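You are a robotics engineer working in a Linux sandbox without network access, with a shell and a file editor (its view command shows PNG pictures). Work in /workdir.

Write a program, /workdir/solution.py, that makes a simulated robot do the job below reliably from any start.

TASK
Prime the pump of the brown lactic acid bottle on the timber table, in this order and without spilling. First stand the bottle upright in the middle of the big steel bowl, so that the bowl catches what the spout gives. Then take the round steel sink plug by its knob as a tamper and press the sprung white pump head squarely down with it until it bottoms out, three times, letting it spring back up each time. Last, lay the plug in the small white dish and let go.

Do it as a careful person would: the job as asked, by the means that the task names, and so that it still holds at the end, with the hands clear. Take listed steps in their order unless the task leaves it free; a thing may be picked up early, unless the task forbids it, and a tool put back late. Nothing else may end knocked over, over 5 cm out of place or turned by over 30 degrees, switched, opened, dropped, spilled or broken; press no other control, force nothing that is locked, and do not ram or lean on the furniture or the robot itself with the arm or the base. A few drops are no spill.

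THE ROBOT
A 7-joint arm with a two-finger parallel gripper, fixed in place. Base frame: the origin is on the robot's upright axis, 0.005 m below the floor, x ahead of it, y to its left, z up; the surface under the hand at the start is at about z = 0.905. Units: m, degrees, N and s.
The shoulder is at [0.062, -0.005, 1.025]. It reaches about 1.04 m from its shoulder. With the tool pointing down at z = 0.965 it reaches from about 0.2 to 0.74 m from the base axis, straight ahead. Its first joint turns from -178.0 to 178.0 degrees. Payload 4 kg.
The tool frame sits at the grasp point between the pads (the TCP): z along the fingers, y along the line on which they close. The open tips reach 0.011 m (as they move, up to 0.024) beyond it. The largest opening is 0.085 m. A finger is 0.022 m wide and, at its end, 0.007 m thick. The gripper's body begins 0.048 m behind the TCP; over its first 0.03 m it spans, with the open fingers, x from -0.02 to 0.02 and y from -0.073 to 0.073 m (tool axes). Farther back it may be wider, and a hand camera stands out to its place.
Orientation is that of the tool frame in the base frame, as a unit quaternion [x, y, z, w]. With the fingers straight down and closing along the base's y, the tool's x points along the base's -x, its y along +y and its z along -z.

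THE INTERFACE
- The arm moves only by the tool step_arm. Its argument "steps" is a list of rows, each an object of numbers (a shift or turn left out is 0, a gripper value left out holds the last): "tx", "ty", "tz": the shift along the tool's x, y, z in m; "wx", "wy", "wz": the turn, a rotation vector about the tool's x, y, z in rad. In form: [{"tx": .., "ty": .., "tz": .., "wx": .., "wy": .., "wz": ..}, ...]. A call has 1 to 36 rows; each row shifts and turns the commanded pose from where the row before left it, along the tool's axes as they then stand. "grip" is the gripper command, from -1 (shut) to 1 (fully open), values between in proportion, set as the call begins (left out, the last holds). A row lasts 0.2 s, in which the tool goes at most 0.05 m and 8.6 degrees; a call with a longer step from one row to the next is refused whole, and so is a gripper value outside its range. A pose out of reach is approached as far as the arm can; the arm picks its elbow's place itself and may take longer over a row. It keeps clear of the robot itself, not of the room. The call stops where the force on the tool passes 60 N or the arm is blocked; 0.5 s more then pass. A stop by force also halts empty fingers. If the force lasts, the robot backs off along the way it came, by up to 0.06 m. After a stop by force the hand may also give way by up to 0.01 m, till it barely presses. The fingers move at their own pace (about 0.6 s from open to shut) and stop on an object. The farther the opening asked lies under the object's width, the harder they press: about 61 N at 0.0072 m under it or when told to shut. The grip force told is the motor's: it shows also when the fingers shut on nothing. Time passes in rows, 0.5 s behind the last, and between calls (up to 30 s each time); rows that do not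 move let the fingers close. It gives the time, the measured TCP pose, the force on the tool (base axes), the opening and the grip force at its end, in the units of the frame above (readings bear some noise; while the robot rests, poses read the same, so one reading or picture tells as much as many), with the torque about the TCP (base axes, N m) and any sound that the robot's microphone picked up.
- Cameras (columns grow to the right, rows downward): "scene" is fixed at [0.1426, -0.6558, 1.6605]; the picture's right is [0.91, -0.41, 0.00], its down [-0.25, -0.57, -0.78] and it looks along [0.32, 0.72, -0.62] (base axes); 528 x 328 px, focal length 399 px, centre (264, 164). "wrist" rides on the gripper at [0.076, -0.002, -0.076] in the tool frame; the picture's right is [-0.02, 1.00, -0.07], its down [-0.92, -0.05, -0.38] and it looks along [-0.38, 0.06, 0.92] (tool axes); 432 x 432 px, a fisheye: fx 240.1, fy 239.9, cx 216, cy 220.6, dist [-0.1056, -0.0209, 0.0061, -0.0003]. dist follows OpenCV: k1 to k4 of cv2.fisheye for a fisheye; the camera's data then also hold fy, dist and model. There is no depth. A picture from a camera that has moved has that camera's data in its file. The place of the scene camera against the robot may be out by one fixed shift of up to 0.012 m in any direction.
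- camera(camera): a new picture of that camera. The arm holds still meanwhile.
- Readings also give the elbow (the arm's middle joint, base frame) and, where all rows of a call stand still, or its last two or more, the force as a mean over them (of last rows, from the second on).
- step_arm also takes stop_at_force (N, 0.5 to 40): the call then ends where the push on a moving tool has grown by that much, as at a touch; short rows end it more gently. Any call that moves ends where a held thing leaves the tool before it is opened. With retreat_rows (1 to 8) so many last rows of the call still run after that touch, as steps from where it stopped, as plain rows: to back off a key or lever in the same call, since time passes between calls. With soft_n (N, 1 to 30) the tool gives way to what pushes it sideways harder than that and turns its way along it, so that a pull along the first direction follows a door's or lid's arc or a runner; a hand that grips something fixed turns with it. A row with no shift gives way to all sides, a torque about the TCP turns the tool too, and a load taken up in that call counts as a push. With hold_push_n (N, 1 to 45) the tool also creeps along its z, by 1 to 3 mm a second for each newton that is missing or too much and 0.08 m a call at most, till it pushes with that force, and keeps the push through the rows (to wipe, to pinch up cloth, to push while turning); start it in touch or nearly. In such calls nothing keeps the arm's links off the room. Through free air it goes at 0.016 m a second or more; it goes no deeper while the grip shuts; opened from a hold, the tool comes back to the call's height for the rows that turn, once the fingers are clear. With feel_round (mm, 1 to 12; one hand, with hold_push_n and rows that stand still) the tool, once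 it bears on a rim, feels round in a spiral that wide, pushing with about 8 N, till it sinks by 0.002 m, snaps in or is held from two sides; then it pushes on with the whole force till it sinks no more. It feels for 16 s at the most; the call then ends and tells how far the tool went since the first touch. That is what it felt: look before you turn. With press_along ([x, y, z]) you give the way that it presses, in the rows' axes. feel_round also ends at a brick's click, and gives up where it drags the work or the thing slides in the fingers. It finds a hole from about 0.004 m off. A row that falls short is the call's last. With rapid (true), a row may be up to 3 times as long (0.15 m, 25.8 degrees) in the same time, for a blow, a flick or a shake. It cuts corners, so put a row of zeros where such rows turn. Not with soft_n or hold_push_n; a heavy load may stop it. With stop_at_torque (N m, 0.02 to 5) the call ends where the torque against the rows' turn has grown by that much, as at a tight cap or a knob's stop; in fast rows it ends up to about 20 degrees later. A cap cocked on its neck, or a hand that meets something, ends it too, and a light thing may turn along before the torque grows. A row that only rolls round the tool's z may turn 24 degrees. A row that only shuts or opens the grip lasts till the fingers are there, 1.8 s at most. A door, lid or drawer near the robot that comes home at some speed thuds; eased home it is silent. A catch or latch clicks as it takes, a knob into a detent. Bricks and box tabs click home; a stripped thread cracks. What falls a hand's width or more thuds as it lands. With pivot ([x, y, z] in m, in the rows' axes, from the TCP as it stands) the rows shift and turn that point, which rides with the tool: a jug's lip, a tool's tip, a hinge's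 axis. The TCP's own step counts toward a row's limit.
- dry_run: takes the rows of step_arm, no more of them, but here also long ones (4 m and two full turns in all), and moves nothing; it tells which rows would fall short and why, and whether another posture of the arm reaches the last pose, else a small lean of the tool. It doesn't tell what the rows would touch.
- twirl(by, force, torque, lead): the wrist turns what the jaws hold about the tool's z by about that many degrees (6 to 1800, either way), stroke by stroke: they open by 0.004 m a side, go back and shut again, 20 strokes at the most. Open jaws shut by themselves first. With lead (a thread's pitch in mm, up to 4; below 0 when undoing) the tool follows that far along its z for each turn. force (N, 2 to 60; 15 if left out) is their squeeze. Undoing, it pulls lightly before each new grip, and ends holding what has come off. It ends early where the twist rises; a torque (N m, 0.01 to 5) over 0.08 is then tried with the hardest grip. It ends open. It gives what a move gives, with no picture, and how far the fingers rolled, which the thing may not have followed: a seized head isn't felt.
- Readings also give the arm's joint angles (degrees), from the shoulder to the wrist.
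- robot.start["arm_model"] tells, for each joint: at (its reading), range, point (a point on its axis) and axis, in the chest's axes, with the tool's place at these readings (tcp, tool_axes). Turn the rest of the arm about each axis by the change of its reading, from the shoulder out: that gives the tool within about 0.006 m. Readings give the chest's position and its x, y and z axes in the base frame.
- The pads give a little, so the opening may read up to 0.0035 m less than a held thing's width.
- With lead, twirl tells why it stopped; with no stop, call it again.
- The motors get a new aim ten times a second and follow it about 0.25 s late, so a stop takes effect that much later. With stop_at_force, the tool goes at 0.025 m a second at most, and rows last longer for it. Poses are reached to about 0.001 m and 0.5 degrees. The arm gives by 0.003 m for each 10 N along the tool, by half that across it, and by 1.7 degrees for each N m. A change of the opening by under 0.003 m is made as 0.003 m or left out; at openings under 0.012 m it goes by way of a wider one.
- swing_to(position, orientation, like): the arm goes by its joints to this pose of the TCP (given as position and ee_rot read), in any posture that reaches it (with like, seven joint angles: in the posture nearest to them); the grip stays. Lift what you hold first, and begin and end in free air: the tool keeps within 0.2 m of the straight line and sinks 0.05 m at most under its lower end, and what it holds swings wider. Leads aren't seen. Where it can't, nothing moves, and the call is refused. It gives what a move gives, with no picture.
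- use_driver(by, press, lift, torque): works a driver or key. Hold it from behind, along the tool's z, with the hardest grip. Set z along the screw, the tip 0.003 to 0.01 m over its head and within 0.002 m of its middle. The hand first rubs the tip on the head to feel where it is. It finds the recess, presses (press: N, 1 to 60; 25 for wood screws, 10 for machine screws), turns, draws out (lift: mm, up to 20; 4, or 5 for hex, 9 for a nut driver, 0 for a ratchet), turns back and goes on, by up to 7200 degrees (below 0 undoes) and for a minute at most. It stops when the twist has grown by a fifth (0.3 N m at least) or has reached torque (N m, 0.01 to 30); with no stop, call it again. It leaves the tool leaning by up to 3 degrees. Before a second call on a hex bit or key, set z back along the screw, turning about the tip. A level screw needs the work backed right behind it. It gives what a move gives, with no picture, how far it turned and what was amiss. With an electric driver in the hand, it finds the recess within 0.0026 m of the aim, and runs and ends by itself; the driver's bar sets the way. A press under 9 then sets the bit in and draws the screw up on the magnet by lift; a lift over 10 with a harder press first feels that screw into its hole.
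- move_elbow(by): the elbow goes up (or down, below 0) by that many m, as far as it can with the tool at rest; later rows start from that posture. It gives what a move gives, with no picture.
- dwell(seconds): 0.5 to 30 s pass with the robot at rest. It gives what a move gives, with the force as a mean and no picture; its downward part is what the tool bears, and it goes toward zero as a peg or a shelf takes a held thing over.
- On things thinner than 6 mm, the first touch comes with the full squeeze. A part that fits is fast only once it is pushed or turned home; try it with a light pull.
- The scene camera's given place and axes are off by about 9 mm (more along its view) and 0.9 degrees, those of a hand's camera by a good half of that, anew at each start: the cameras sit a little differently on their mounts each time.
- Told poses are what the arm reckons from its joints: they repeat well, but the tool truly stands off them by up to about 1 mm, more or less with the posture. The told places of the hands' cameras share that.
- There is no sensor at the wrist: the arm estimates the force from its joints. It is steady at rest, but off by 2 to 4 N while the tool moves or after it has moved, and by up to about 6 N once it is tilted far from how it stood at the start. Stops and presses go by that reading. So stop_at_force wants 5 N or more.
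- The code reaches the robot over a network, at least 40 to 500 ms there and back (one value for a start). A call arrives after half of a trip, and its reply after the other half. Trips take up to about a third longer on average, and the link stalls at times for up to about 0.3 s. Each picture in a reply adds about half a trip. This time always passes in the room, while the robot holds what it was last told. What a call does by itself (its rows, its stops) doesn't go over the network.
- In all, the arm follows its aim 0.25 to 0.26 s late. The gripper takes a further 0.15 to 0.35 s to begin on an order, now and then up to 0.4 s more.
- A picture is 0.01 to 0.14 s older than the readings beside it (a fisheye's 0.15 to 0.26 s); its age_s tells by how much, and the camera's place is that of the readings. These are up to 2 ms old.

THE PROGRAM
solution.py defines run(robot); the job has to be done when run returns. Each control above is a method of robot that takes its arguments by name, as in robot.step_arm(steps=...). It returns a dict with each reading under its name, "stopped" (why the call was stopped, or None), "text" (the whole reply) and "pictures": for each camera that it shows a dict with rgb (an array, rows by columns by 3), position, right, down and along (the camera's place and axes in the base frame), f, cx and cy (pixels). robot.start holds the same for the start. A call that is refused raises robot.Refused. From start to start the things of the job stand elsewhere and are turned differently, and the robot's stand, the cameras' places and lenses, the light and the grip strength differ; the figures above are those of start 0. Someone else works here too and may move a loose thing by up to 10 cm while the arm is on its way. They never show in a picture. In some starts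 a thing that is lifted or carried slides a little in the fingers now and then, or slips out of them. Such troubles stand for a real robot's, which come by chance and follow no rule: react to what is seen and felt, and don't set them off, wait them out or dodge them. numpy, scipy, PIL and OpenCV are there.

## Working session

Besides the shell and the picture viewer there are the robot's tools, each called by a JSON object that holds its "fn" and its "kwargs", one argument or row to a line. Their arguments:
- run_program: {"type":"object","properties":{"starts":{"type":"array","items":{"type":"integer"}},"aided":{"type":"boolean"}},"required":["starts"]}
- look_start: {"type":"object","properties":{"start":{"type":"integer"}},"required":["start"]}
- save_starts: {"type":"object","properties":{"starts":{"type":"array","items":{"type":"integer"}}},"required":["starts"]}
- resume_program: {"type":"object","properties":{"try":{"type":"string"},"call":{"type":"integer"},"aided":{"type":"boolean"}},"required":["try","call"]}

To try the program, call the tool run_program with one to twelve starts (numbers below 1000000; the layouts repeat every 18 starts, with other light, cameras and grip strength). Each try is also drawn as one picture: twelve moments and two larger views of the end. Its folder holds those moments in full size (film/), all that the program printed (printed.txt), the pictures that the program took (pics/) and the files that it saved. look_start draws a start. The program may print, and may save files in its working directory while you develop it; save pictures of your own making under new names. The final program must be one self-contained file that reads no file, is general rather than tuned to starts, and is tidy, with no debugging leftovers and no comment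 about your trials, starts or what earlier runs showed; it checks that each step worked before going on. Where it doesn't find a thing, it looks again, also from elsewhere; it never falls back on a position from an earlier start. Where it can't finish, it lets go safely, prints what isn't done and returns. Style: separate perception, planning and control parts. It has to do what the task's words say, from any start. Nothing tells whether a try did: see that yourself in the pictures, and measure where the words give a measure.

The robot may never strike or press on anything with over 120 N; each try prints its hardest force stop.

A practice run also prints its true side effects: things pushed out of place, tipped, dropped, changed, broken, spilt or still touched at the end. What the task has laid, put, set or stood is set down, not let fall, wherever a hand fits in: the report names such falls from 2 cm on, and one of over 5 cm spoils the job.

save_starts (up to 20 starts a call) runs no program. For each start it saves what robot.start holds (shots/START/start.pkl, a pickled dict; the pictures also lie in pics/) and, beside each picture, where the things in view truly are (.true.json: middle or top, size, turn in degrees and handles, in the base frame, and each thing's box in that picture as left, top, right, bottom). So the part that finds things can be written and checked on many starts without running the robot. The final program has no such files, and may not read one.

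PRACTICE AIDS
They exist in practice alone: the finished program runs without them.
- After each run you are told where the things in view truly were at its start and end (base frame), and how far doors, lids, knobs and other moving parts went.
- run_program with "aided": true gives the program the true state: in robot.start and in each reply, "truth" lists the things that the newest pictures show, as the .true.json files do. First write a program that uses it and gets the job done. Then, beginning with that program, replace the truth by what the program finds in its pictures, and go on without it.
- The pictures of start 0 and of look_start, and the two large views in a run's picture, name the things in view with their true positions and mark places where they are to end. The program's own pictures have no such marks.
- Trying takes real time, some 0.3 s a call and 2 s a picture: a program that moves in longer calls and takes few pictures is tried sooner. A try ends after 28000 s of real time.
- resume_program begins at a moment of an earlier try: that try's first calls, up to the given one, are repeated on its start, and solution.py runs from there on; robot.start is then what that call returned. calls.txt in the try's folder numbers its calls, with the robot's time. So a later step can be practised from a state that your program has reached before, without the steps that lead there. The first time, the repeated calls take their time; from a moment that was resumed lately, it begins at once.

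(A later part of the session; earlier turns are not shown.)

View /workdir/dev/sc0.png

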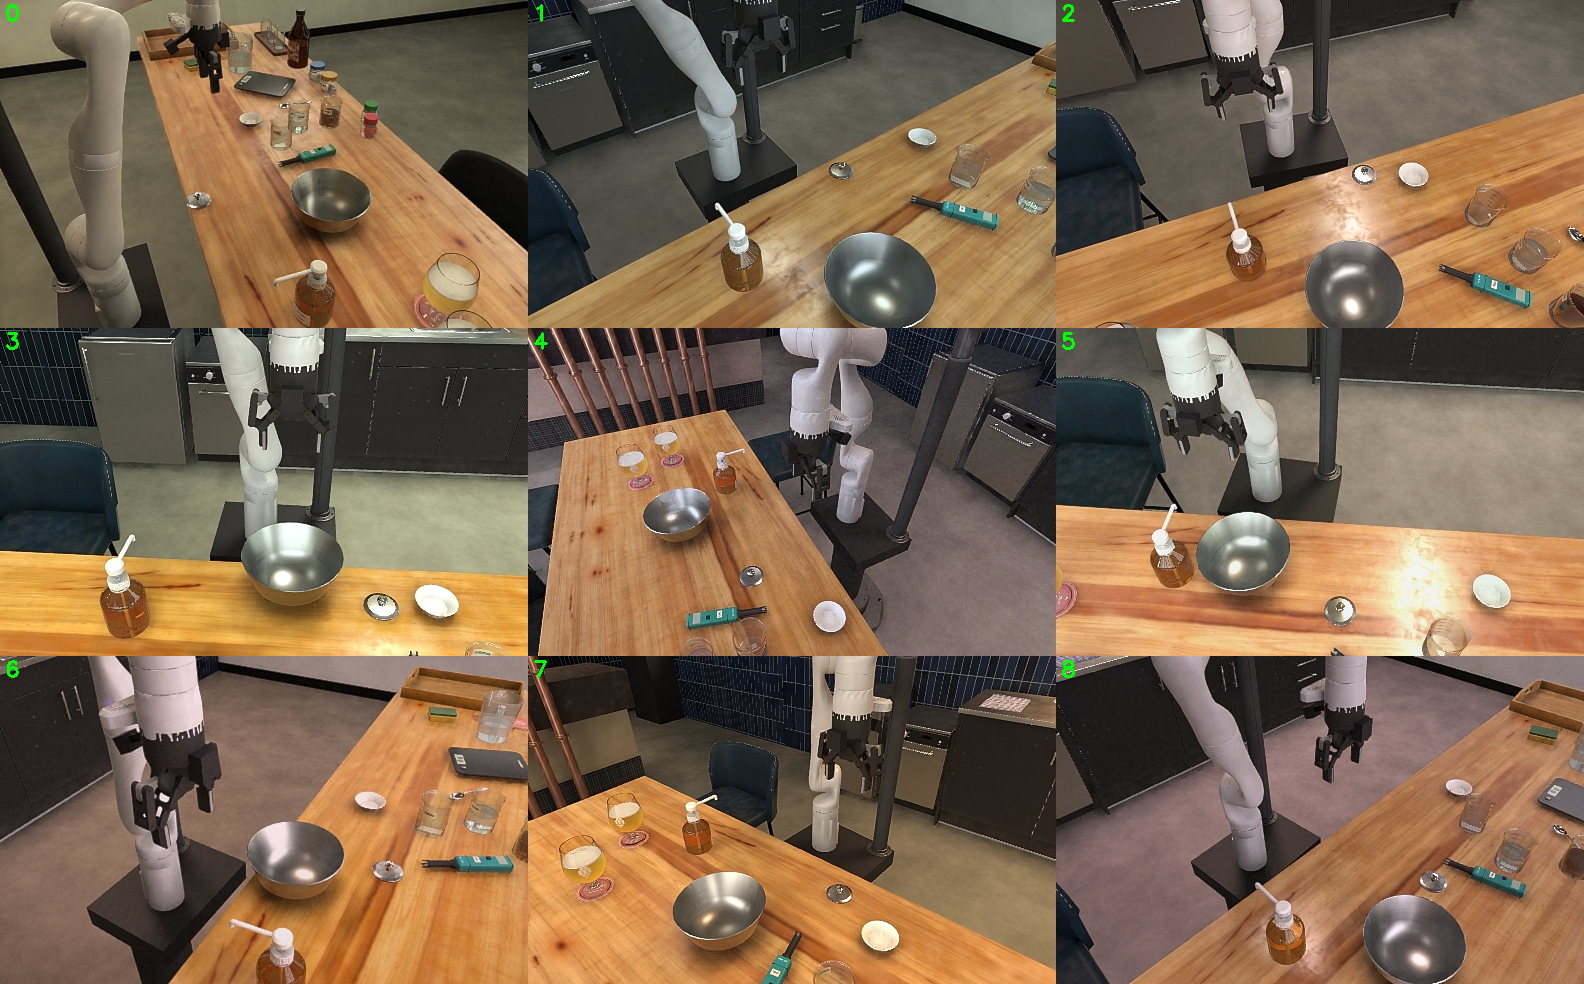

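View /workdir/dev/sc1.png

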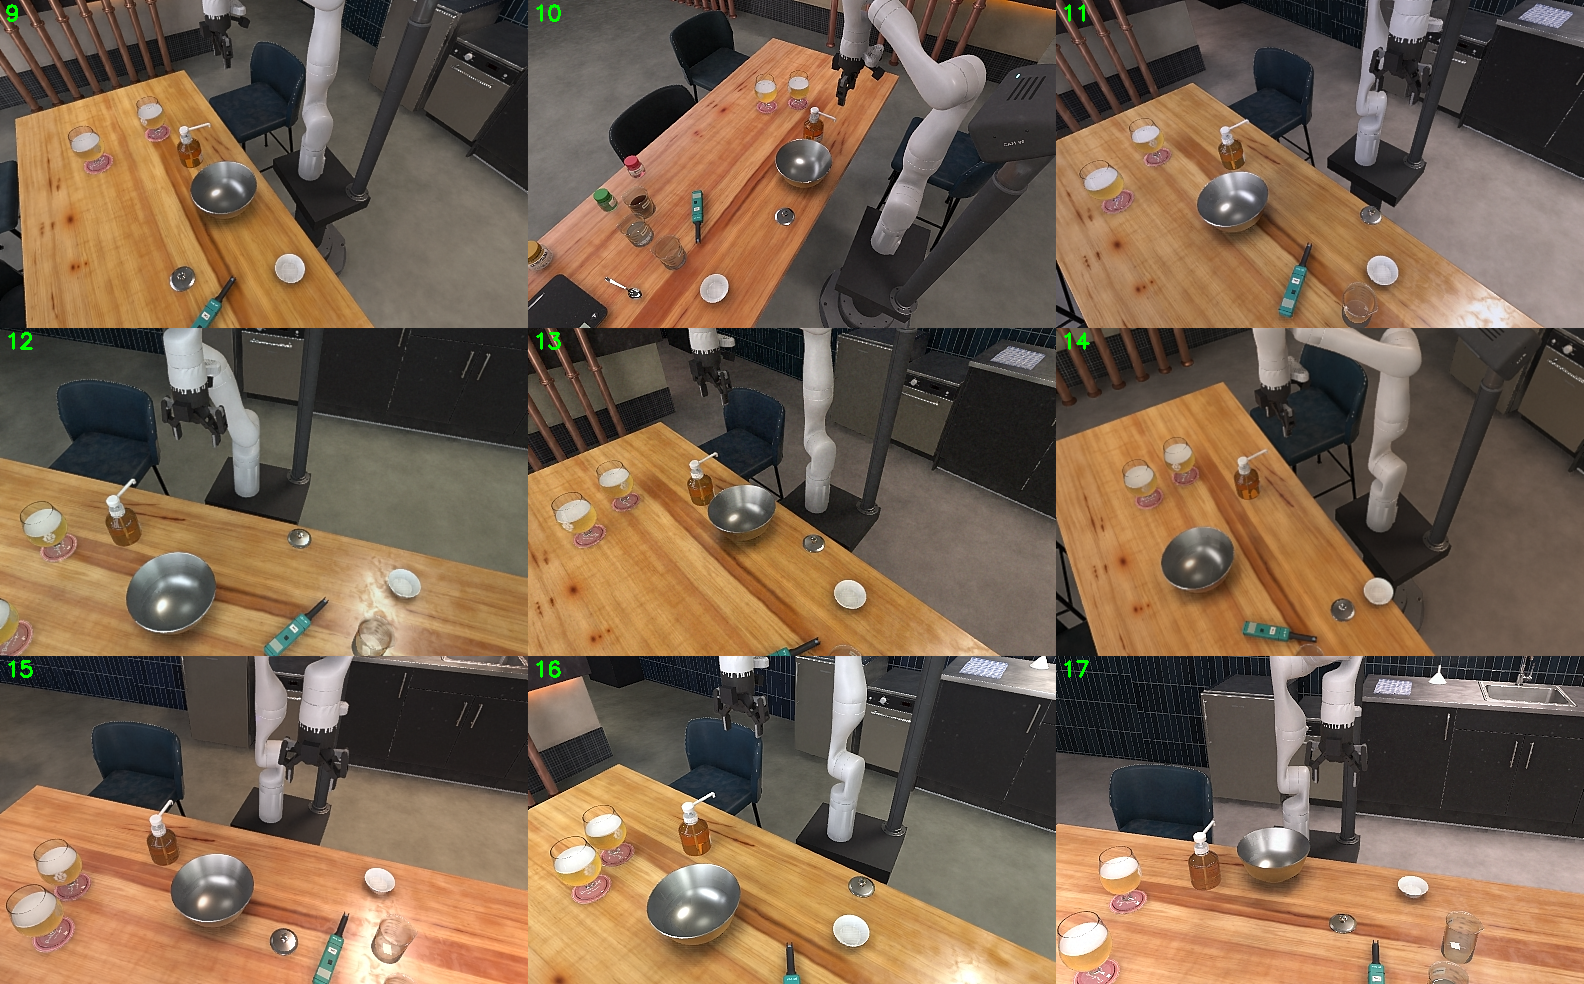

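View /workdir/dev/wr0.png

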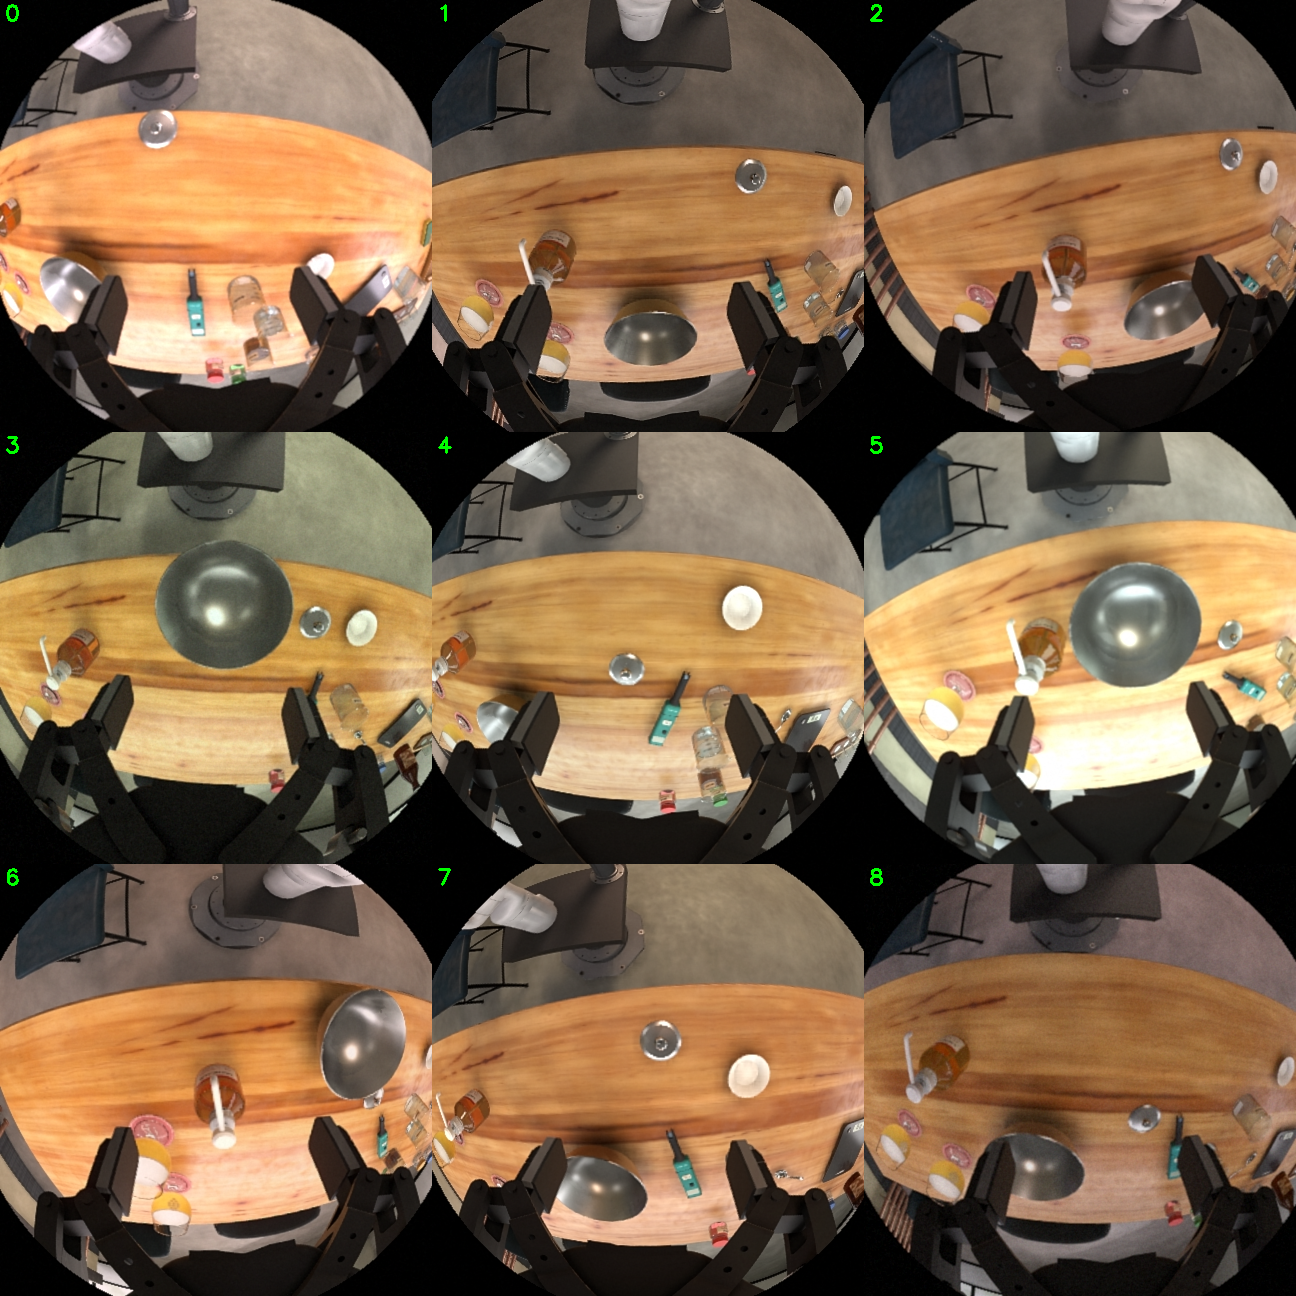

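```bash
cd /workdir; python3 -c "
import pickle,json,numpy as np
for i in range(18):
    d=pickle.load(open(f'shots/{i}/start.pkl','rb'))
    T={}
    for c in ('wrist','scene'):
        for t in json.load(open(f'shots/{i}/pics/000_{c}.true.json'))['things']: T[t['name']]=t
    print('==',i,d['position'],d['ee_rot'],d['pictures']['scene']['position'],d['pictures']['scene']['along'],d['pictures']['scene']['f'],d['chest position'],d['joint angles'])
    for n in sorted(T):
        t=T[n]; print('   ',n,{k:v for k,v in t.items() if k not in('name','tilt','moves','axis','now')})
"
```

```text
== 0 [0.4027, 0.223, 1.2215] [0.0, 1.0, 0.0, 0.001] [ 0.1426 -0.6558  1.6605] [ 0.3183  0.7174 -0.6197] 398.6 [0.0001, 0.0001, 1.0248] [26.6, 15.6, -10.0, 55.9, 2.8, 108.5, 144.7]
    acid pump {'centre': [0.427, -0.271, 1.05], 'handles': [[0.442, -0.272, 1.06]], 'shut_open': [0.0, 0.013], 'box': [274, 260, 327, 287]}
    kitchen bowl {'top': [0.613, -0.048, 0.909], 'size': [0.073, 0.073], 'yaw': -148.0}
    lactic acid bottle {'centre': [0.442, -0.272, 0.964], 'size': [0.08, 0.08, 0.119], 'yaw': -95.0, 'foot_top_z': [0.905, 1.024], 'box': [294, 275, 336, 328]}
    mixing bowl {'centre': [0.613, -0.048, 0.95], 'size': [0.2, 0.2, 0.091], 'yaw': -148.0, 'foot_top_z': [0.905, 0.996], 'box': [291, 168, 371, 233]}
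    pH meter {'centre': [0.688, 0.198, 0.917], 'size': [0.198, 0.034, 0.024], 'yaw': -180.0, 'foot_top_z': [0.905, 0.929], 'box': [278, 144, 336, 167]}
    plug {'centre': [0.323, 0.153, 0.918], 'size': [0.068, 0.068, 0.027], 'yaw': 89.0, 'foot_top_z': [0.905, 0.932], 'handles': [[0.323, 0.153, 0.927]], 'box': [186, 192, 211, 209]}
    rinse beaker {'centre': [0.649, 0.302, 0.953], 'size': [0.075, 0.075, 0.096], 'yaw': -119.0, 'foot_top_z': [0.905, 1.0], 'box': [270, 114, 293, 150]}
    weighing dish {'centre': [0.61, 0.467, 0.917], 'size': [0.08, 0.08, 0.024], 'yaw': -13.0, 'foot_top_z': [0.905, 0.928], 'box': [239, 112, 262, 127]}
== 1 [0.3766, -0.0101, 1.2443] [0.001, 1.0, 0.0, 0.001] [ 0.9856 -0.3295  1.6027] [-0.6319  0.4109 -0.6572] 372.7 [-0.0002, -0.0002, 1.0248] [110.0, -21.0, 76.9, 68.4, 22.6, 114.7, 155.7]
    acid pump {'centre': [0.528, -0.172, 1.041], 'handles': [[0.543, -0.171, 1.051]], 'shut_open': [0.0, 0.013], 'box': [187, 203, 217, 241]}
    acid pump collar {'centre': [0.543, -0.171, 0.962], 'size': [0.036, 0.036, 0.118], 'yaw': -89.0, 'foot_top_z': [0.903, 1.021], 'box': [201, 234, 221, 252]}
    kitchen bowl {'top': [0.734, 0.012, 0.9], 'size': [0.073, 0.073], 'yaw': -180.0}
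    lactic acid bottle {'centre': [0.543, -0.171, 0.955], 'size': [0.08, 0.08, 0.119], 'yaw': -89.0, 'foot_top_z': [0.896, 1.015], 'box': [192, 238, 235, 292]}
    plug {'centre': [0.401, 0.202, 0.909], 'size': [0.068, 0.068, 0.027], 'yaw': -66.0, 'foot_top_z': [0.896, 0.923], 'handles': [[0.401, 0.202, 0.918]], 'box': [301, 162, 325, 180]}
    weighing dish {'centre': [0.434, 0.481, 0.908], 'size': [0.08, 0.08, 0.024], 'yaw': 71.0, 'foot_top_z': [0.896, 0.919], 'box': [380, 128, 408, 148]}
== 2 [0.3637, -0.0965, 1.2217] [-0.001, 1.0, 0.0, 0.0] [ 0.9251 -0.1028  1.7246] [-0.5885  0.155  -0.7935] 368.3 [0.0, 0.0001, 1.0248] [9.1, 1.7, 28.6, 72.7, -0.9, 105.9, -160.7]
    acid pump {'centre': [0.527, -0.163, 1.05], 'handles': [[0.542, -0.161, 1.061]], 'shut_open': [0.0, 0.013], 'box': [172, 202, 191, 245]}
    acid pump collar {'centre': [0.542, -0.161, 0.971], 'size': [0.036, 0.036, 0.118], 'yaw': -83.0, 'foot_top_z': [0.912, 1.03], 'box': [177, 236, 195, 253]}
    kitchen bowl {'top': [0.676, 0.044, 0.909], 'size': [0.073, 0.073], 'yaw': 106.0}
    lactic acid bottle {'centre': [0.542, -0.161, 0.965], 'size': [0.08, 0.08, 0.119], 'yaw': -83.0, 'foot_top_z': [0.905, 1.024], 'box': [170, 235, 210, 282]}
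    mixing bowl {'centre': [0.676, 0.044, 0.951], 'size': [0.2, 0.2, 0.091], 'yaw': 106.0, 'foot_top_z': [0.905, 0.996], 'box': [249, 240, 348, 328]}
    plug {'centre': [0.359, 0.185, 0.919], 'size': [0.068, 0.068, 0.027], 'yaw': 118.0, 'foot_top_z': [0.905, 0.932], 'handles': [[0.359, 0.185, 0.928]], 'box': [296, 165, 320, 185]}
    weighing dish {'centre': [0.404, 0.31, 0.917], 'size': [0.08, 0.08, 0.024], 'yaw': 145.0, 'foot_top_z': [0.905, 0.929], 'box': [343, 163, 372, 186]}
== 3 [0.3657, 0.0881, 1.2073] [0.0, 1.0, 0.0, 0.001] [1.0611 0.1146 1.5747] [-0.8231 -0.0705 -0.5635] 450.6 [0.0, 0.0, 1.0248] [114.8, -11.3, 83.1, 76.9, 11.6, 104.1, 151.0]
    acid pump {'centre': [0.506, -0.202, 1.035], 'handles': [[0.521, -0.202, 1.046]], 'shut_open': [0.0, 0.013], 'box': [105, 206, 135, 250]}
    acid pump collar {'centre': [0.521, -0.202, 0.956], 'size': [0.036, 0.036, 0.118], 'yaw': -91.0, 'foot_top_z': [0.897, 1.015], 'box': [107, 243, 130, 263]}
    kitchen bowl {'top': [0.398, 0.098, 0.894], 'size': [0.073, 0.073], 'yaw': -93.0}
    lactic acid bottle {'centre': [0.521, -0.202, 0.95], 'size': [0.08, 0.08, 0.119], 'yaw': -91.0, 'foot_top_z': [0.89, 1.009], 'box': [100, 250, 151, 311]}
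    mixing bowl {'centre': [0.398, 0.098, 0.936], 'size': [0.2, 0.2, 0.091], 'yaw': -93.0, 'foot_top_z': [0.89, 0.981], 'box': [241, 194, 344, 278]}
    plug {'centre': [0.437, 0.277, 0.904], 'size': [0.068, 0.068, 0.027], 'yaw': 16.0, 'foot_top_z': [0.89, 0.917], 'handles': [[0.437, 0.277, 0.913]], 'box': [363, 265, 399, 293]}
    weighing dish {'centre': [0.428, 0.382, 0.902], 'size': [0.08, 0.08, 0.024], 'yaw': 14.0, 'foot_top_z': [0.89, 0.914], 'box': [415, 257, 459, 290]}
== 4 [0.3946, 0.236, 1.2164] [0.0, 1.0, 0.001, 0.0] [0.6608 0.7134 1.666 ] [-0.3181 -0.6622 -0.6784] 310.6 [0.0001, 0.0, 1.0249] [31.1, 15.3, -6.1, 57.2, 1.7, 107.5, 143.6]
    acid pump {'centre': [0.479, -0.193, 1.045], 'handles': [[0.494, -0.192, 1.055]], 'shut_open': [0.0, 0.013], 'box': [188, 121, 218, 134]}
    calibration key {'centre': [0.656, 0.289, 0.925], 'shut_open': [0.0, 0.002], 'box': [189, 282, 194, 290]}
    kitchen bowl {'top': [0.679, -0.058, 0.903], 'size': [0.073, 0.073], 'yaw': -102.0}
    lactic acid bottle {'centre': [0.494, -0.192, 0.959], 'size': [0.08, 0.08, 0.119], 'yaw': -86.0, 'foot_top_z': [0.899, 1.018], 'box': [185, 137, 210, 167]}
    pH meter {'centre': [0.638, 0.294, 0.911], 'size': [0.198, 0.034, 0.024], 'yaw': 164.0, 'foot_top_z': [0.899, 0.923], 'box': [158, 278, 239, 303]}
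    plug {'centre': [0.542, 0.206, 0.913], 'size': [0.068, 0.068, 0.027], 'yaw': 154.0, 'foot_top_z': [0.899, 0.926], 'handles': [[0.542, 0.206, 0.922]], 'box': [212, 238, 236, 259]}
    rinse beaker {'centre': [0.611, 0.398, 0.947], 'size': [0.075, 0.075, 0.096], 'yaw': -154.0, 'foot_top_z': [0.899, 0.995], 'box': [203, 290, 239, 328]}
    weighing dish {'centre': [0.41, 0.409, 0.911], 'size': [0.08, 0.08, 0.024], 'yaw': 93.0, 'foot_top_z': [0.899, 0.923], 'box': [285, 273, 318, 304]}
== 5 [0.3762, 0.0069, 1.2229] [0.001, 1.0, 0.0, 0.0] [0.935  0.3104 1.8162] [-0.6379 -0.0979 -0.7638] 449.1 [-0.0, 0.0, 1.0247] [110.5, -22.0, 74.5, 73.5, 22.7, 111.1, 151.3]
    acid pump {'centre': [0.457, -0.096, 1.052], 'handles': [[0.472, -0.096, 1.062]], 'shut_open': [0.0, 0.013], 'box': [96, 176, 121, 217]}
    acid pump collar {'centre': [0.472, -0.096, 0.973], 'size': [0.036, 0.036, 0.118], 'yaw': -87.0, 'foot_top_z': [0.914, 1.032], 'box': [99, 210, 118, 227]}
    kitchen bowl {'top': [0.437, 0.062, 0.911], 'size': [0.073, 0.073], 'yaw': -73.0}
    lactic acid bottle {'centre': [0.472, -0.096, 0.966], 'size': [0.08, 0.08, 0.119], 'yaw': -87.0, 'foot_top_z': [0.907, 1.026], 'box': [94, 212, 138, 260]}
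    mixing bowl {'centre': [0.437, 0.062, 0.952], 'size': [0.2, 0.2, 0.091], 'yaw': -73.0, 'foot_top_z': [0.907, 0.998], 'box': [140, 184, 234, 268]}
    plug {'centre': [0.5, 0.283, 0.92], 'size': [0.068, 0.068, 0.027], 'yaw': -65.0, 'foot_top_z': [0.907, 0.934], 'handles': [[0.5, 0.283, 0.929]], 'box': [268, 268, 300, 298]}
    weighing dish {'centre': [0.406, 0.602, 0.919], 'size': [0.08, 0.08, 0.024], 'yaw': -176.0, 'foot_top_z': [0.907, 0.931], 'box': [417, 246, 455, 280]}
== 6 [0.3316, -0.1776, 1.2093] [0.0, 1.0, 0.0, 0.0] [ 0.6731 -0.5261  1.5505] [-0.4199  0.6804 -0.6006] 430.9 [-0.0001, 0.0001, 1.0249] [-10.1, 2.1, 24.9, 74.5, -0.9, 103.6, -145.3]
    acid pump {'centre': [0.467, -0.166, 1.038], 'handles': [[0.482, -0.164, 1.049]], 'shut_open': [0.0, 0.013], 'box': [229, 263, 293, 294]}
    acid pump collar {'centre': [0.482, -0.164, 0.959], 'size': [0.036, 0.036, 0.118], 'yaw': -83.0, 'foot_top_z': [0.9, 1.018], 'box': [270, 287, 294, 309]}
    beer goblet {'centre': [0.599, -0.303, 0.968], 'size': [0.096, 0.094, 0.146], 'yaw': 95.0, 'foot_top_z': [0.895, 1.041]}
    coaster {'centre': [0.599, -0.303, 0.894], 'size': [0.099, 0.099, 0.002], 'yaw': -175.0, 'foot_top_z': [0.893, 0.895]}
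    kitchen bowl {'top': [0.379, 0.08, 0.897], 'size': [0.073, 0.073], 'yaw': 90.0}
    lactic acid bottle {'centre': [0.482, -0.164, 0.953], 'size': [0.08, 0.08, 0.119], 'yaw': -83.0, 'foot_top_z': [0.893, 1.012], 'box': [256, 292, 306, 328]}
    mixing bowl {'centre': [0.379, 0.08, 0.939], 'size': [0.2, 0.2, 0.091], 'yaw': 90.0, 'foot_top_z': [0.893, 0.984], 'box': [247, 165, 345, 243]}
    plug {'centre': [0.545, 0.214, 0.907], 'size': [0.068, 0.068, 0.027], 'yaw': -144.0, 'foot_top_z': [0.893, 0.92], 'handles': [[0.545, 0.214, 0.916]], 'box': [372, 205, 404, 227]}
    weighing dish {'centre': [0.423, 0.435, 0.905], 'size': [0.08, 0.08, 0.024], 'yaw': -84.0, 'foot_top_z': [0.893, 0.917], 'box': [355, 136, 386, 157]}
== 7 [0.3553, 0.2921, 1.2238] [0.0, 1.0, 0.0, 0.0] [0.9183 0.7005 1.5592] [-0.5962 -0.5865 -0.5482] 356.7 [0.0001, 0.0001, 1.0249] [45.0, 16.4, 0.8, 54.1, -0.3, 109.5, 135.7]
    acid pump {'centre': [0.488, -0.13, 1.052], 'handles': [[0.503, -0.129, 1.063]], 'shut_open': [0.0, 0.013], 'box': [158, 139, 189, 158]}
    calibration key {'centre': [0.645, 0.359, 0.933], 'shut_open': [0.0, 0.002], 'box': [242, 313, 253, 321]}
    kitchen bowl {'top': [0.639, 0.181, 0.911], 'size': [0.073, 0.073], 'yaw': 153.0}
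    lactic acid bottle {'centre': [0.503, -0.129, 0.967], 'size': [0.08, 0.08, 0.119], 'yaw': -87.0, 'foot_top_z': [0.907, 1.026], 'box': [154, 162, 185, 199]}
    mixing bowl {'centre': [0.639, 0.181, 0.953], 'size': [0.2, 0.2, 0.091], 'yaw': 153.0, 'foot_top_z': [0.907, 0.998], 'box': [144, 216, 238, 294]}
    pH meter {'centre': [0.628, 0.353, 0.919], 'size': [0.198, 0.034, 0.024], 'yaw': -160.0, 'foot_top_z': [0.907, 0.931], 'box': [233, 275, 274, 328]}
    plug {'centre': [0.368, 0.303, 0.921], 'size': [0.068, 0.068, 0.027], 'yaw': -3.0, 'foot_top_z': [0.907, 0.934], 'handles': [[0.368, 0.303, 0.93]], 'box': [298, 228, 325, 248]}
    rinse beaker {'centre': [0.613, 0.478, 0.955], 'size': [0.075, 0.075, 0.096], 'yaw': -83.0, 'foot_top_z': [0.907, 1.003], 'box': [285, 304, 329, 328]}
    weighing dish {'centre': [0.423, 0.457, 0.919], 'size': [0.08, 0.08, 0.024], 'yaw': 82.0, 'foot_top_z': [0.907, 0.931], 'box': [334, 265, 371, 296]}
== 8 [0.3757, 0.0349, 1.2152] [0.001, 1.0, 0.001, 0.002] [ 0.7799 -0.5153  1.6815] [-0.4733  0.5669 -0.6742] 396.0 [-0.0001, 0.0001, 1.0247] [110.3, -17.1, 78.4, 75.3, 17.6, 107.2, 153.0]
    acid pump {'centre': [0.415, -0.215, 1.043], 'handles': [[0.429, -0.216, 1.054]], 'shut_open': [0.0, 0.013], 'box': [199, 226, 235, 261]}
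    acid pump collar {'centre': [0.429, -0.216, 0.964], 'size': [0.036, 0.036, 0.118], 'yaw': -98.0, 'foot_top_z': [0.905, 1.023], 'box': [219, 256, 237, 272]}
    kitchen bowl {'top': [0.641, -0.073, 0.902], 'size': [0.073, 0.073], 'yaw': -16.0}
    lactic acid bottle {'centre': [0.429, -0.216, 0.958], 'size': [0.08, 0.08, 0.119], 'yaw': -98.0, 'foot_top_z': [0.898, 1.017], 'box': [210, 257, 250, 309]}
    mixing bowl {'centre': [0.641, -0.073, 0.944], 'size': [0.2, 0.2, 0.091], 'yaw': -16.0, 'foot_top_z': [0.898, 0.989], 'box': [307, 239, 410, 328]}
    plug {'centre': [0.584, 0.148, 0.912], 'size': [0.068, 0.068, 0.027], 'yaw': 2.0, 'foot_top_z': [0.898, 0.925], 'handles': [[0.584, 0.148, 0.921]], 'box': [363, 215, 391, 237]}
    weighing dish {'centre': [0.471, 0.527, 0.91], 'size': [0.08, 0.08, 0.024], 'yaw': 55.0, 'foot_top_z': [0.898, 0.922], 'box': [390, 123, 416, 142]}
== 9 [0.3129, -0.2085, 1.2099] [0.0, 1.0, 0.0, 0.0] [0.5769 0.6628 1.7192] [-0.2772 -0.5996 -0.7507] 307.0 [-0.0001, 0.0001, 1.025] [-15.1, 2.6, 26.6, 73.9, -1.2, 103.7, -138.6]
    acid pump {'centre': [0.481, -0.125, 1.039], 'handles': [[0.496, -0.125, 1.049]], 'shut_open': [0.0, 0.013], 'box': [179, 123, 211, 137]}
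    acid pump collar {'centre': [0.496, -0.125, 0.96], 'size': [0.036, 0.036, 0.118], 'yaw': -91.0, 'foot_top_z': [0.901, 1.019], 'box': [180, 133, 192, 143]}
    beer goblet {'centre': [0.577, -0.327, 0.968], 'size': [0.096, 0.094, 0.146], 'yaw': 136.0, 'foot_top_z': [0.895, 1.041], 'box': [136, 96, 167, 139]}
    coaster {'centre': [0.577, -0.327, 0.894], 'size': [0.099, 0.099, 0.002], 'yaw': -134.0, 'foot_top_z': [0.893, 0.895], 'box': [145, 125, 171, 142]}
    kitchen bowl {'top': [0.447, 0.101, 0.898], 'size': [0.073, 0.073], 'yaw': 52.0}
    lactic acid bottle {'centre': [0.496, -0.125, 0.953], 'size': [0.08, 0.08, 0.119], 'yaw': -91.0, 'foot_top_z': [0.894, 1.013], 'box': [177, 138, 203, 168]}
    mixing bowl {'centre': [0.447, 0.101, 0.939], 'size': [0.2, 0.2, 0.091], 'yaw': 52.0, 'foot_top_z': [0.894, 0.985], 'box': [190, 161, 257, 219]}
    plug {'centre': [0.642, 0.284, 0.907], 'size': [0.068, 0.068, 0.027], 'yaw': -51.0, 'foot_top_z': [0.894, 0.921], 'handles': [[0.642, 0.284, 0.916]], 'box': [170, 266, 195, 292]}
    weighing dish {'centre': [0.37, 0.388, 0.905], 'size': [0.08, 0.08, 0.024], 'yaw': -161.0, 'foot_top_z': [0.894, 0.917], 'box': [275, 254, 305, 283]}
== 10 [0.3332, -0.1751, 1.2102] [0.001, 1.0, 0.0, 0.0] [0.1267 0.6087 1.8264] [ 0.2852 -0.5666 -0.7731] 317.8 [0.0, 0.0001, 1.0247] [-1.8, 2.0, 33.1, 74.6, -1.1, 103.7, -145.4]
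    acid pump {'centre': [0.445, -0.239, 1.039], 'handles': [[0.459, -0.24, 1.049]], 'shut_open': [0.0, 0.013], 'box': [283, 107, 308, 122]}
    acid pump collar {'centre': [0.459, -0.24, 0.96], 'size': [0.036, 0.036, 0.118], 'yaw': -95.0, 'foot_top_z': [0.901, 1.019], 'box': [282, 114, 291, 122]}
    beer goblet {'centre': [0.608, -0.412, 0.968], 'size': [0.096, 0.094, 0.146], 'yaw': 148.0, 'foot_top_z': [0.895, 1.041], 'box': [259, 70, 282, 108]}
    kitchen bowl {'top': [0.415, -0.049, 0.898], 'size': [0.073, 0.073], 'yaw': 177.0}
    lactic acid bottle {'centre': [0.459, -0.24, 0.953], 'size': [0.08, 0.08, 0.119], 'yaw': -95.0, 'foot_top_z': [0.894, 1.013], 'box': [275, 118, 296, 143]}
    mixing bowl {'centre': [0.415, -0.049, 0.939], 'size': [0.2, 0.2, 0.091], 'yaw': 177.0, 'foot_top_z': [0.894, 0.985], 'box': [247, 139, 304, 188]}
    plug {'centre': [0.395, 0.139, 0.907], 'size': [0.068, 0.068, 0.027], 'yaw': 166.0, 'foot_top_z': [0.894, 0.921], 'handles': [[0.395, 0.139, 0.916]], 'box': [247, 208, 267, 226]}
    weighing dish {'centre': [0.464, 0.444, 0.905], 'size': [0.08, 0.08, 0.024], 'yaw': -92.0, 'foot_top_z': [0.894, 0.917], 'box': [172, 274, 201, 303]}
== 11 [0.318, 0.201, 1.276] [-0.001, 1.0, 0.0, -0.001] [0.9173 0.484  1.6921] [-0.5433 -0.455  -0.7056] 312.0 [0.0, 0.0, 1.0247] [40.2, 6.3, 3.2, 56.8, -0.5, 116.9, 142.8]
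    acid pump {'centre': [0.51, -0.263, 1.046], 'handles': [[0.524, -0.265, 1.057]], 'shut_open': [0.0, 0.013], 'box': [164, 120, 193, 137]}
    kitchen bowl {'top': [0.661, -0.074, 0.905], 'size': [0.073, 0.073], 'yaw': 46.0}
    lactic acid bottle {'centre': [0.524, -0.265, 0.961], 'size': [0.08, 0.08, 0.119], 'yaw': -97.0, 'foot_top_z': [0.901, 1.02], 'box': [162, 139, 189, 170]}
    plug {'centre': [0.402, 0.236, 0.915], 'size': [0.068, 0.068, 0.027], 'yaw': -87.0, 'foot_top_z': [0.901, 0.928], 'handles': [[0.402, 0.236, 0.924]], 'box': [304, 206, 327, 225]}
    weighing dish {'centre': [0.54, 0.36, 0.913], 'size': [0.08, 0.08, 0.024], 'yaw': -100.0, 'foot_top_z': [0.901, 0.925], 'box': [311, 256, 342, 285]}
== 12 [0.3764, -0.0073, 1.2212] [0.0, 1.0, 0.0, 0.0] [1.0003 0.3345 1.7828] [-0.6511 -0.2008 -0.7319] 381.0 [0.0, -0.0, 1.0248] [108.0, -22.5, 73.8, 74.0, 23.2, 110.9, 153.2]
    acid pump {'centre': [0.469, -0.21, 1.05], 'handles': [[0.484, -0.212, 1.06]], 'shut_open': [0.0, 0.013], 'box': [106, 151, 136, 180]}
    acid pump collar {'centre': [0.484, -0.212, 0.971], 'size': [0.036, 0.036, 0.118], 'yaw': -95.0, 'foot_top_z': [0.912, 1.03], 'box': [109, 175, 125, 189]}
    kitchen bowl {'top': [0.641, 0.016, 0.909], 'size': [0.073, 0.073], 'yaw': -18.0}
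    lactic acid bottle {'centre': [0.484, -0.212, 0.964], 'size': [0.08, 0.08, 0.119], 'yaw': -95.0, 'foot_top_z': [0.905, 1.024], 'box': [105, 179, 142, 219]}
    mixing bowl {'centre': [0.641, 0.016, 0.95], 'size': [0.2, 0.2, 0.091], 'yaw': -18.0, 'foot_top_z': [0.905, 0.996], 'box': [126, 224, 216, 307]}
    plug {'centre': [0.353, 0.254, 0.918], 'size': [0.068, 0.068, 0.027], 'yaw': 155.0, 'foot_top_z': [0.905, 0.932], 'handles': [[0.353, 0.254, 0.927]], 'box': [287, 200, 312, 221]}
    weighing dish {'centre': [0.425, 0.538, 0.917], 'size': [0.08, 0.08, 0.024], 'yaw': -94.0, 'foot_top_z': [0.905, 0.928], 'box': [388, 241, 421, 269]}
== 13 [0.273, -0.2584, 1.2154] [0.001, 1.0, 0.0, 0.0] [0.8269 0.4813 1.6377] [-0.5826 -0.4627 -0.6682] 316.4 [0.0001, -0.0, 1.0248] [-29.7, 3.9, 23.6, 71.6, -1.6, 104.9, -127.3]
    acid pump {'centre': [0.394, -0.239, 1.044], 'handles': [[0.408, -0.239, 1.054]], 'shut_open': [0.0, 0.013], 'box': [161, 124, 190, 143]}
    acid pump collar {'centre': [0.408, -0.239, 0.965], 'size': [0.036, 0.036, 0.118], 'yaw': -93.0, 'foot_top_z': [0.906, 1.024], 'box': [163, 140, 175, 150]}
    beer goblet {'centre': [0.582, -0.435, 0.973], 'size': [0.096, 0.094, 0.146], 'yaw': -176.0, 'foot_top_z': [0.9, 1.046], 'box': [68, 132, 110, 181]}
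    kitchen bowl {'top': [0.414, -0.035, 0.903], 'size': [0.073, 0.073], 'yaw': 13.0}
    lactic acid bottle {'centre': [0.408, -0.239, 0.958], 'size': [0.08, 0.08, 0.119], 'yaw': -93.0, 'foot_top_z': [0.899, 1.018], 'box': [159, 146, 187, 178]}
    mixing bowl {'centre': [0.414, -0.035, 0.944], 'size': [0.2, 0.2, 0.091], 'yaw': 13.0, 'foot_top_z': [0.899, 0.99], 'box': [180, 157, 248, 213]}
    plug {'centre': [0.336, 0.174, 0.912], 'size': [0.068, 0.068, 0.027], 'yaw': 130.0, 'foot_top_z': [0.899, 0.926], 'handles': [[0.336, 0.174, 0.921]], 'box': [274, 206, 297, 225]}
    weighing dish {'centre': [0.425, 0.347, 0.911], 'size': [0.08, 0.08, 0.024], 'yaw': 163.0, 'foot_top_z': [0.899, 0.922], 'box': [306, 252, 338, 281]}
== 14 [0.3441, -0.1518, 1.2348] [0.001, 1.0, 0.0, 0.0] [0.7436 0.6891 2.0564] [-0.3377 -0.5322 -0.7764] 450.6 [-0.0001, 0.0, 1.0248] [5.7, 2.8, 37.2, 69.3, -1.8, 108.4, -149.1]
    acid pump {'centre': [0.418, -0.253, 1.04], 'handles': [[0.433, -0.252, 1.05]], 'shut_open': [0.0, 0.013], 'box': [182, 121, 212, 139]}
    acid pump collar {'centre': [0.433, -0.252, 0.96], 'size': [0.036, 0.036, 0.118], 'yaw': -86.0, 'foot_top_z': [0.901, 1.019], 'box': [182, 136, 195, 146]}
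    kitchen bowl {'top': [0.679, -0.047, 0.898], 'size': [0.073, 0.073], 'yaw': 8.0}
    lactic acid bottle {'centre': [0.433, -0.252, 0.954], 'size': [0.08, 0.08, 0.119], 'yaw': -86.0, 'foot_top_z': [0.894, 1.013], 'box': [178, 139, 205, 172]}
    plug {'centre': [0.403, 0.265, 0.908], 'size': [0.068, 0.068, 0.027], 'yaw': -122.0, 'foot_top_z': [0.894, 0.921], 'handles': [[0.403, 0.265, 0.917]], 'box': [274, 270, 299, 294]}
    weighing dish {'centre': [0.294, 0.279, 0.906], 'size': [0.08, 0.08, 0.024], 'yaw': -160.0, 'foot_top_z': [0.894, 0.918], 'box': [308, 250, 337, 277]}
== 15 [0.4118, 0.204, 1.209] [0.001, 1.0, 0.0, 0.0] [1.0288 0.3238 1.6605] [-0.6903 -0.2438 -0.6812] 344.9 [0.0, 0.0002, 1.0249] [20.4, 15.1, -14.5, 59.4, 3.8, 106.0, 146.6]
    acid pump {'centre': [0.481, -0.179, 1.037], 'handles': [[0.496, -0.178, 1.048]], 'shut_open': [0.0, 0.013], 'box': [150, 144, 173, 171]}
    acid pump collar {'centre': [0.496, -0.178, 0.958], 'size': [0.036, 0.036, 0.118], 'yaw': -86.0, 'foot_top_z': [0.899, 1.017], 'box': [151, 167, 166, 179]}
    calibration key {'centre': [0.626, 0.341, 0.918], 'shut_open': [0.0, 0.002], 'box': [328, 291, 337, 299]}
    kitchen bowl {'top': [0.597, 0.033, 0.896], 'size': [0.073, 0.073], 'yaw': 103.0}
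    lactic acid bottle {'centre': [0.496, -0.178, 0.952], 'size': [0.08, 0.08, 0.119], 'yaw': -86.0, 'foot_top_z': [0.892, 1.011], 'box': [147, 172, 180, 210]}
    mixing bowl {'centre': [0.597, 0.033, 0.938], 'size': [0.2, 0.2, 0.091], 'yaw': 103.0, 'foot_top_z': [0.892, 0.983], 'box': [171, 198, 254, 271]}
    pH meter {'centre': [0.609, 0.343, 0.904], 'size': [0.198, 0.034, 0.024], 'yaw': 173.0, 'foot_top_z': [0.892, 0.916], 'box': [312, 256, 349, 328]}
    plug {'centre': [0.631, 0.229, 0.906], 'size': [0.068, 0.068, 0.027], 'yaw': 170.0, 'foot_top_z': [0.892, 0.919], 'handles': [[0.631, 0.229, 0.915]], 'box': [270, 272, 298, 300]}
    rinse beaker {'centre': [0.567, 0.46, 0.94], 'size': [0.075, 0.075, 0.096], 'yaw': -80.0, 'foot_top_z': [0.892, 0.988], 'box': [371, 258, 417, 308]}
    weighing dish {'centre': [0.38, 0.421, 0.904], 'size': [0.08, 0.08, 0.024], 'yaw': 128.0, 'foot_top_z': [0.892, 0.916], 'box': [365, 212, 395, 236]}
== 16 [0.3128, -0.21, 1.2169] [0.002, 1.0, 0.0, 0.0] [1.0064 0.2679 1.6106] [-0.6835 -0.3375 -0.6473] 351.3 [-0.0001, 0.0, 1.0247] [-15.2, 3.0, 27.0, 72.3, -1.3, 105.1, -138.3]
    acid pump {'centre': [0.458, -0.29, 1.046], 'handles': [[0.472, -0.293, 1.056]], 'shut_open': [0.0, 0.013], 'box': [154, 136, 187, 159]}
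    acid pump collar {'centre': [0.472, -0.293, 0.967], 'size': [0.036, 0.036, 0.118], 'yaw': -102.0, 'foot_top_z': [0.908, 1.026], 'box': [155, 155, 170, 167]}
    kitchen bowl {'top': [0.666, -0.129, 0.905], 'size': [0.073, 0.073], 'yaw': -179.0}
    lactic acid bottle {'centre': [0.472, -0.293, 0.96], 'size': [0.08, 0.08, 0.119], 'yaw': -102.0, 'foot_top_z': [0.901, 1.02], 'box': [150, 162, 184, 200]}
    plug {'centre': [0.399, 0.174, 0.914], 'size': [0.068, 0.068, 0.027], 'yaw': -128.0, 'foot_top_z': [0.901, 0.928], 'handles': [[0.399, 0.174, 0.923]], 'box': [320, 220, 347, 242]}
    weighing dish {'centre': [0.544, 0.195, 0.913], 'size': [0.08, 0.08, 0.024], 'yaw': -30.0, 'foot_top_z': [0.901, 0.924], 'box': [305, 259, 341, 290]}
== 17 [0.4184, 0.1928, 1.2126] [0.0, 1.0, 0.001, 0.001] [1.3834 0.3345 1.6785] [-0.8409 -0.1848 -0.5086] 450.6 [0.0001, 0.0, 1.0247] [15.0, 15.6, -20.3, 58.4, 5.6, 106.7, 147.1]
    acid pump {'centre': [0.467, -0.147, 1.041], 'handles': [[0.482, -0.147, 1.051]], 'shut_open': [0.0, 0.013], 'box': [137, 165, 159, 189]}
    acid pump collar {'centre': [0.482, -0.147, 0.962], 'size': [0.036, 0.036, 0.118], 'yaw': -91.0, 'foot_top_z': [0.903, 1.021], 'box': [138, 186, 153, 198]}
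    kitchen bowl {'top': [0.402, 0.024, 0.9], 'size': [0.073, 0.073], 'yaw': 104.0}
    lactic acid bottle {'centre': [0.482, -0.147, 0.955], 'size': [0.08, 0.08, 0.119], 'yaw': -91.0, 'foot_top_z': [0.896, 1.015], 'box': [132, 194, 165, 235]}
    mixing bowl {'centre': [0.402, 0.024, 0.941], 'size': [0.2, 0.2, 0.091], 'yaw': 104.0, 'foot_top_z': [0.896, 0.987], 'box': [181, 171, 254, 227]}
    plug {'centre': [0.565, 0.244, 0.909], 'size': [0.068, 0.068, 0.027], 'yaw': 176.0, 'foot_top_z': [0.896, 0.923], 'handles': [[0.565, 0.244, 0.918]], 'box': [273, 257, 301, 278]}
    weighing dish {'centre': [0.404, 0.408, 0.908], 'size': [0.08, 0.08, 0.024], 'yaw': 94.0, 'foot_top_z': [0.896, 0.92], 'box': [342, 220, 372, 242]}
```

```bash
cd /workdir; python3 -c "
import pickle,numpy as np,cv2,json
rows=[]
for names,pad in ((('lactic acid bottle','acid pump'),8),(('plug',),8),(('weighing dish',),8)):
  R=[]
  for i in (3,7,17,6):
    d=pickle.load(open(f'shots/{i}/start.pkl','rb'))
    T={t['name']:t for t in json.load(open(f'shots/{i}/pics/000_scene.true.json'))['things']}
    b=np.array([T[n]['box'] for n in names]);l,t=b[:,:2].min(0);r,bb=b[:,2:].max(0)
    s=max(r-l,bb-t)+2*pad
    a=cv2.getRectSubPix(d['pictures']['scene']['rgb'][...,::-1].copy(),(int(s),int(s)),((l+r)/2,(t+bb)/2))
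    R.append(cv2.resize(a,(400,400),interpolation=cv2.INTER_CUBIC))
  rows.append(np.hstack(R))
cv2.imwrite('dev/z.png',np.vstack(rows))
"
```

```text
(no output)
```

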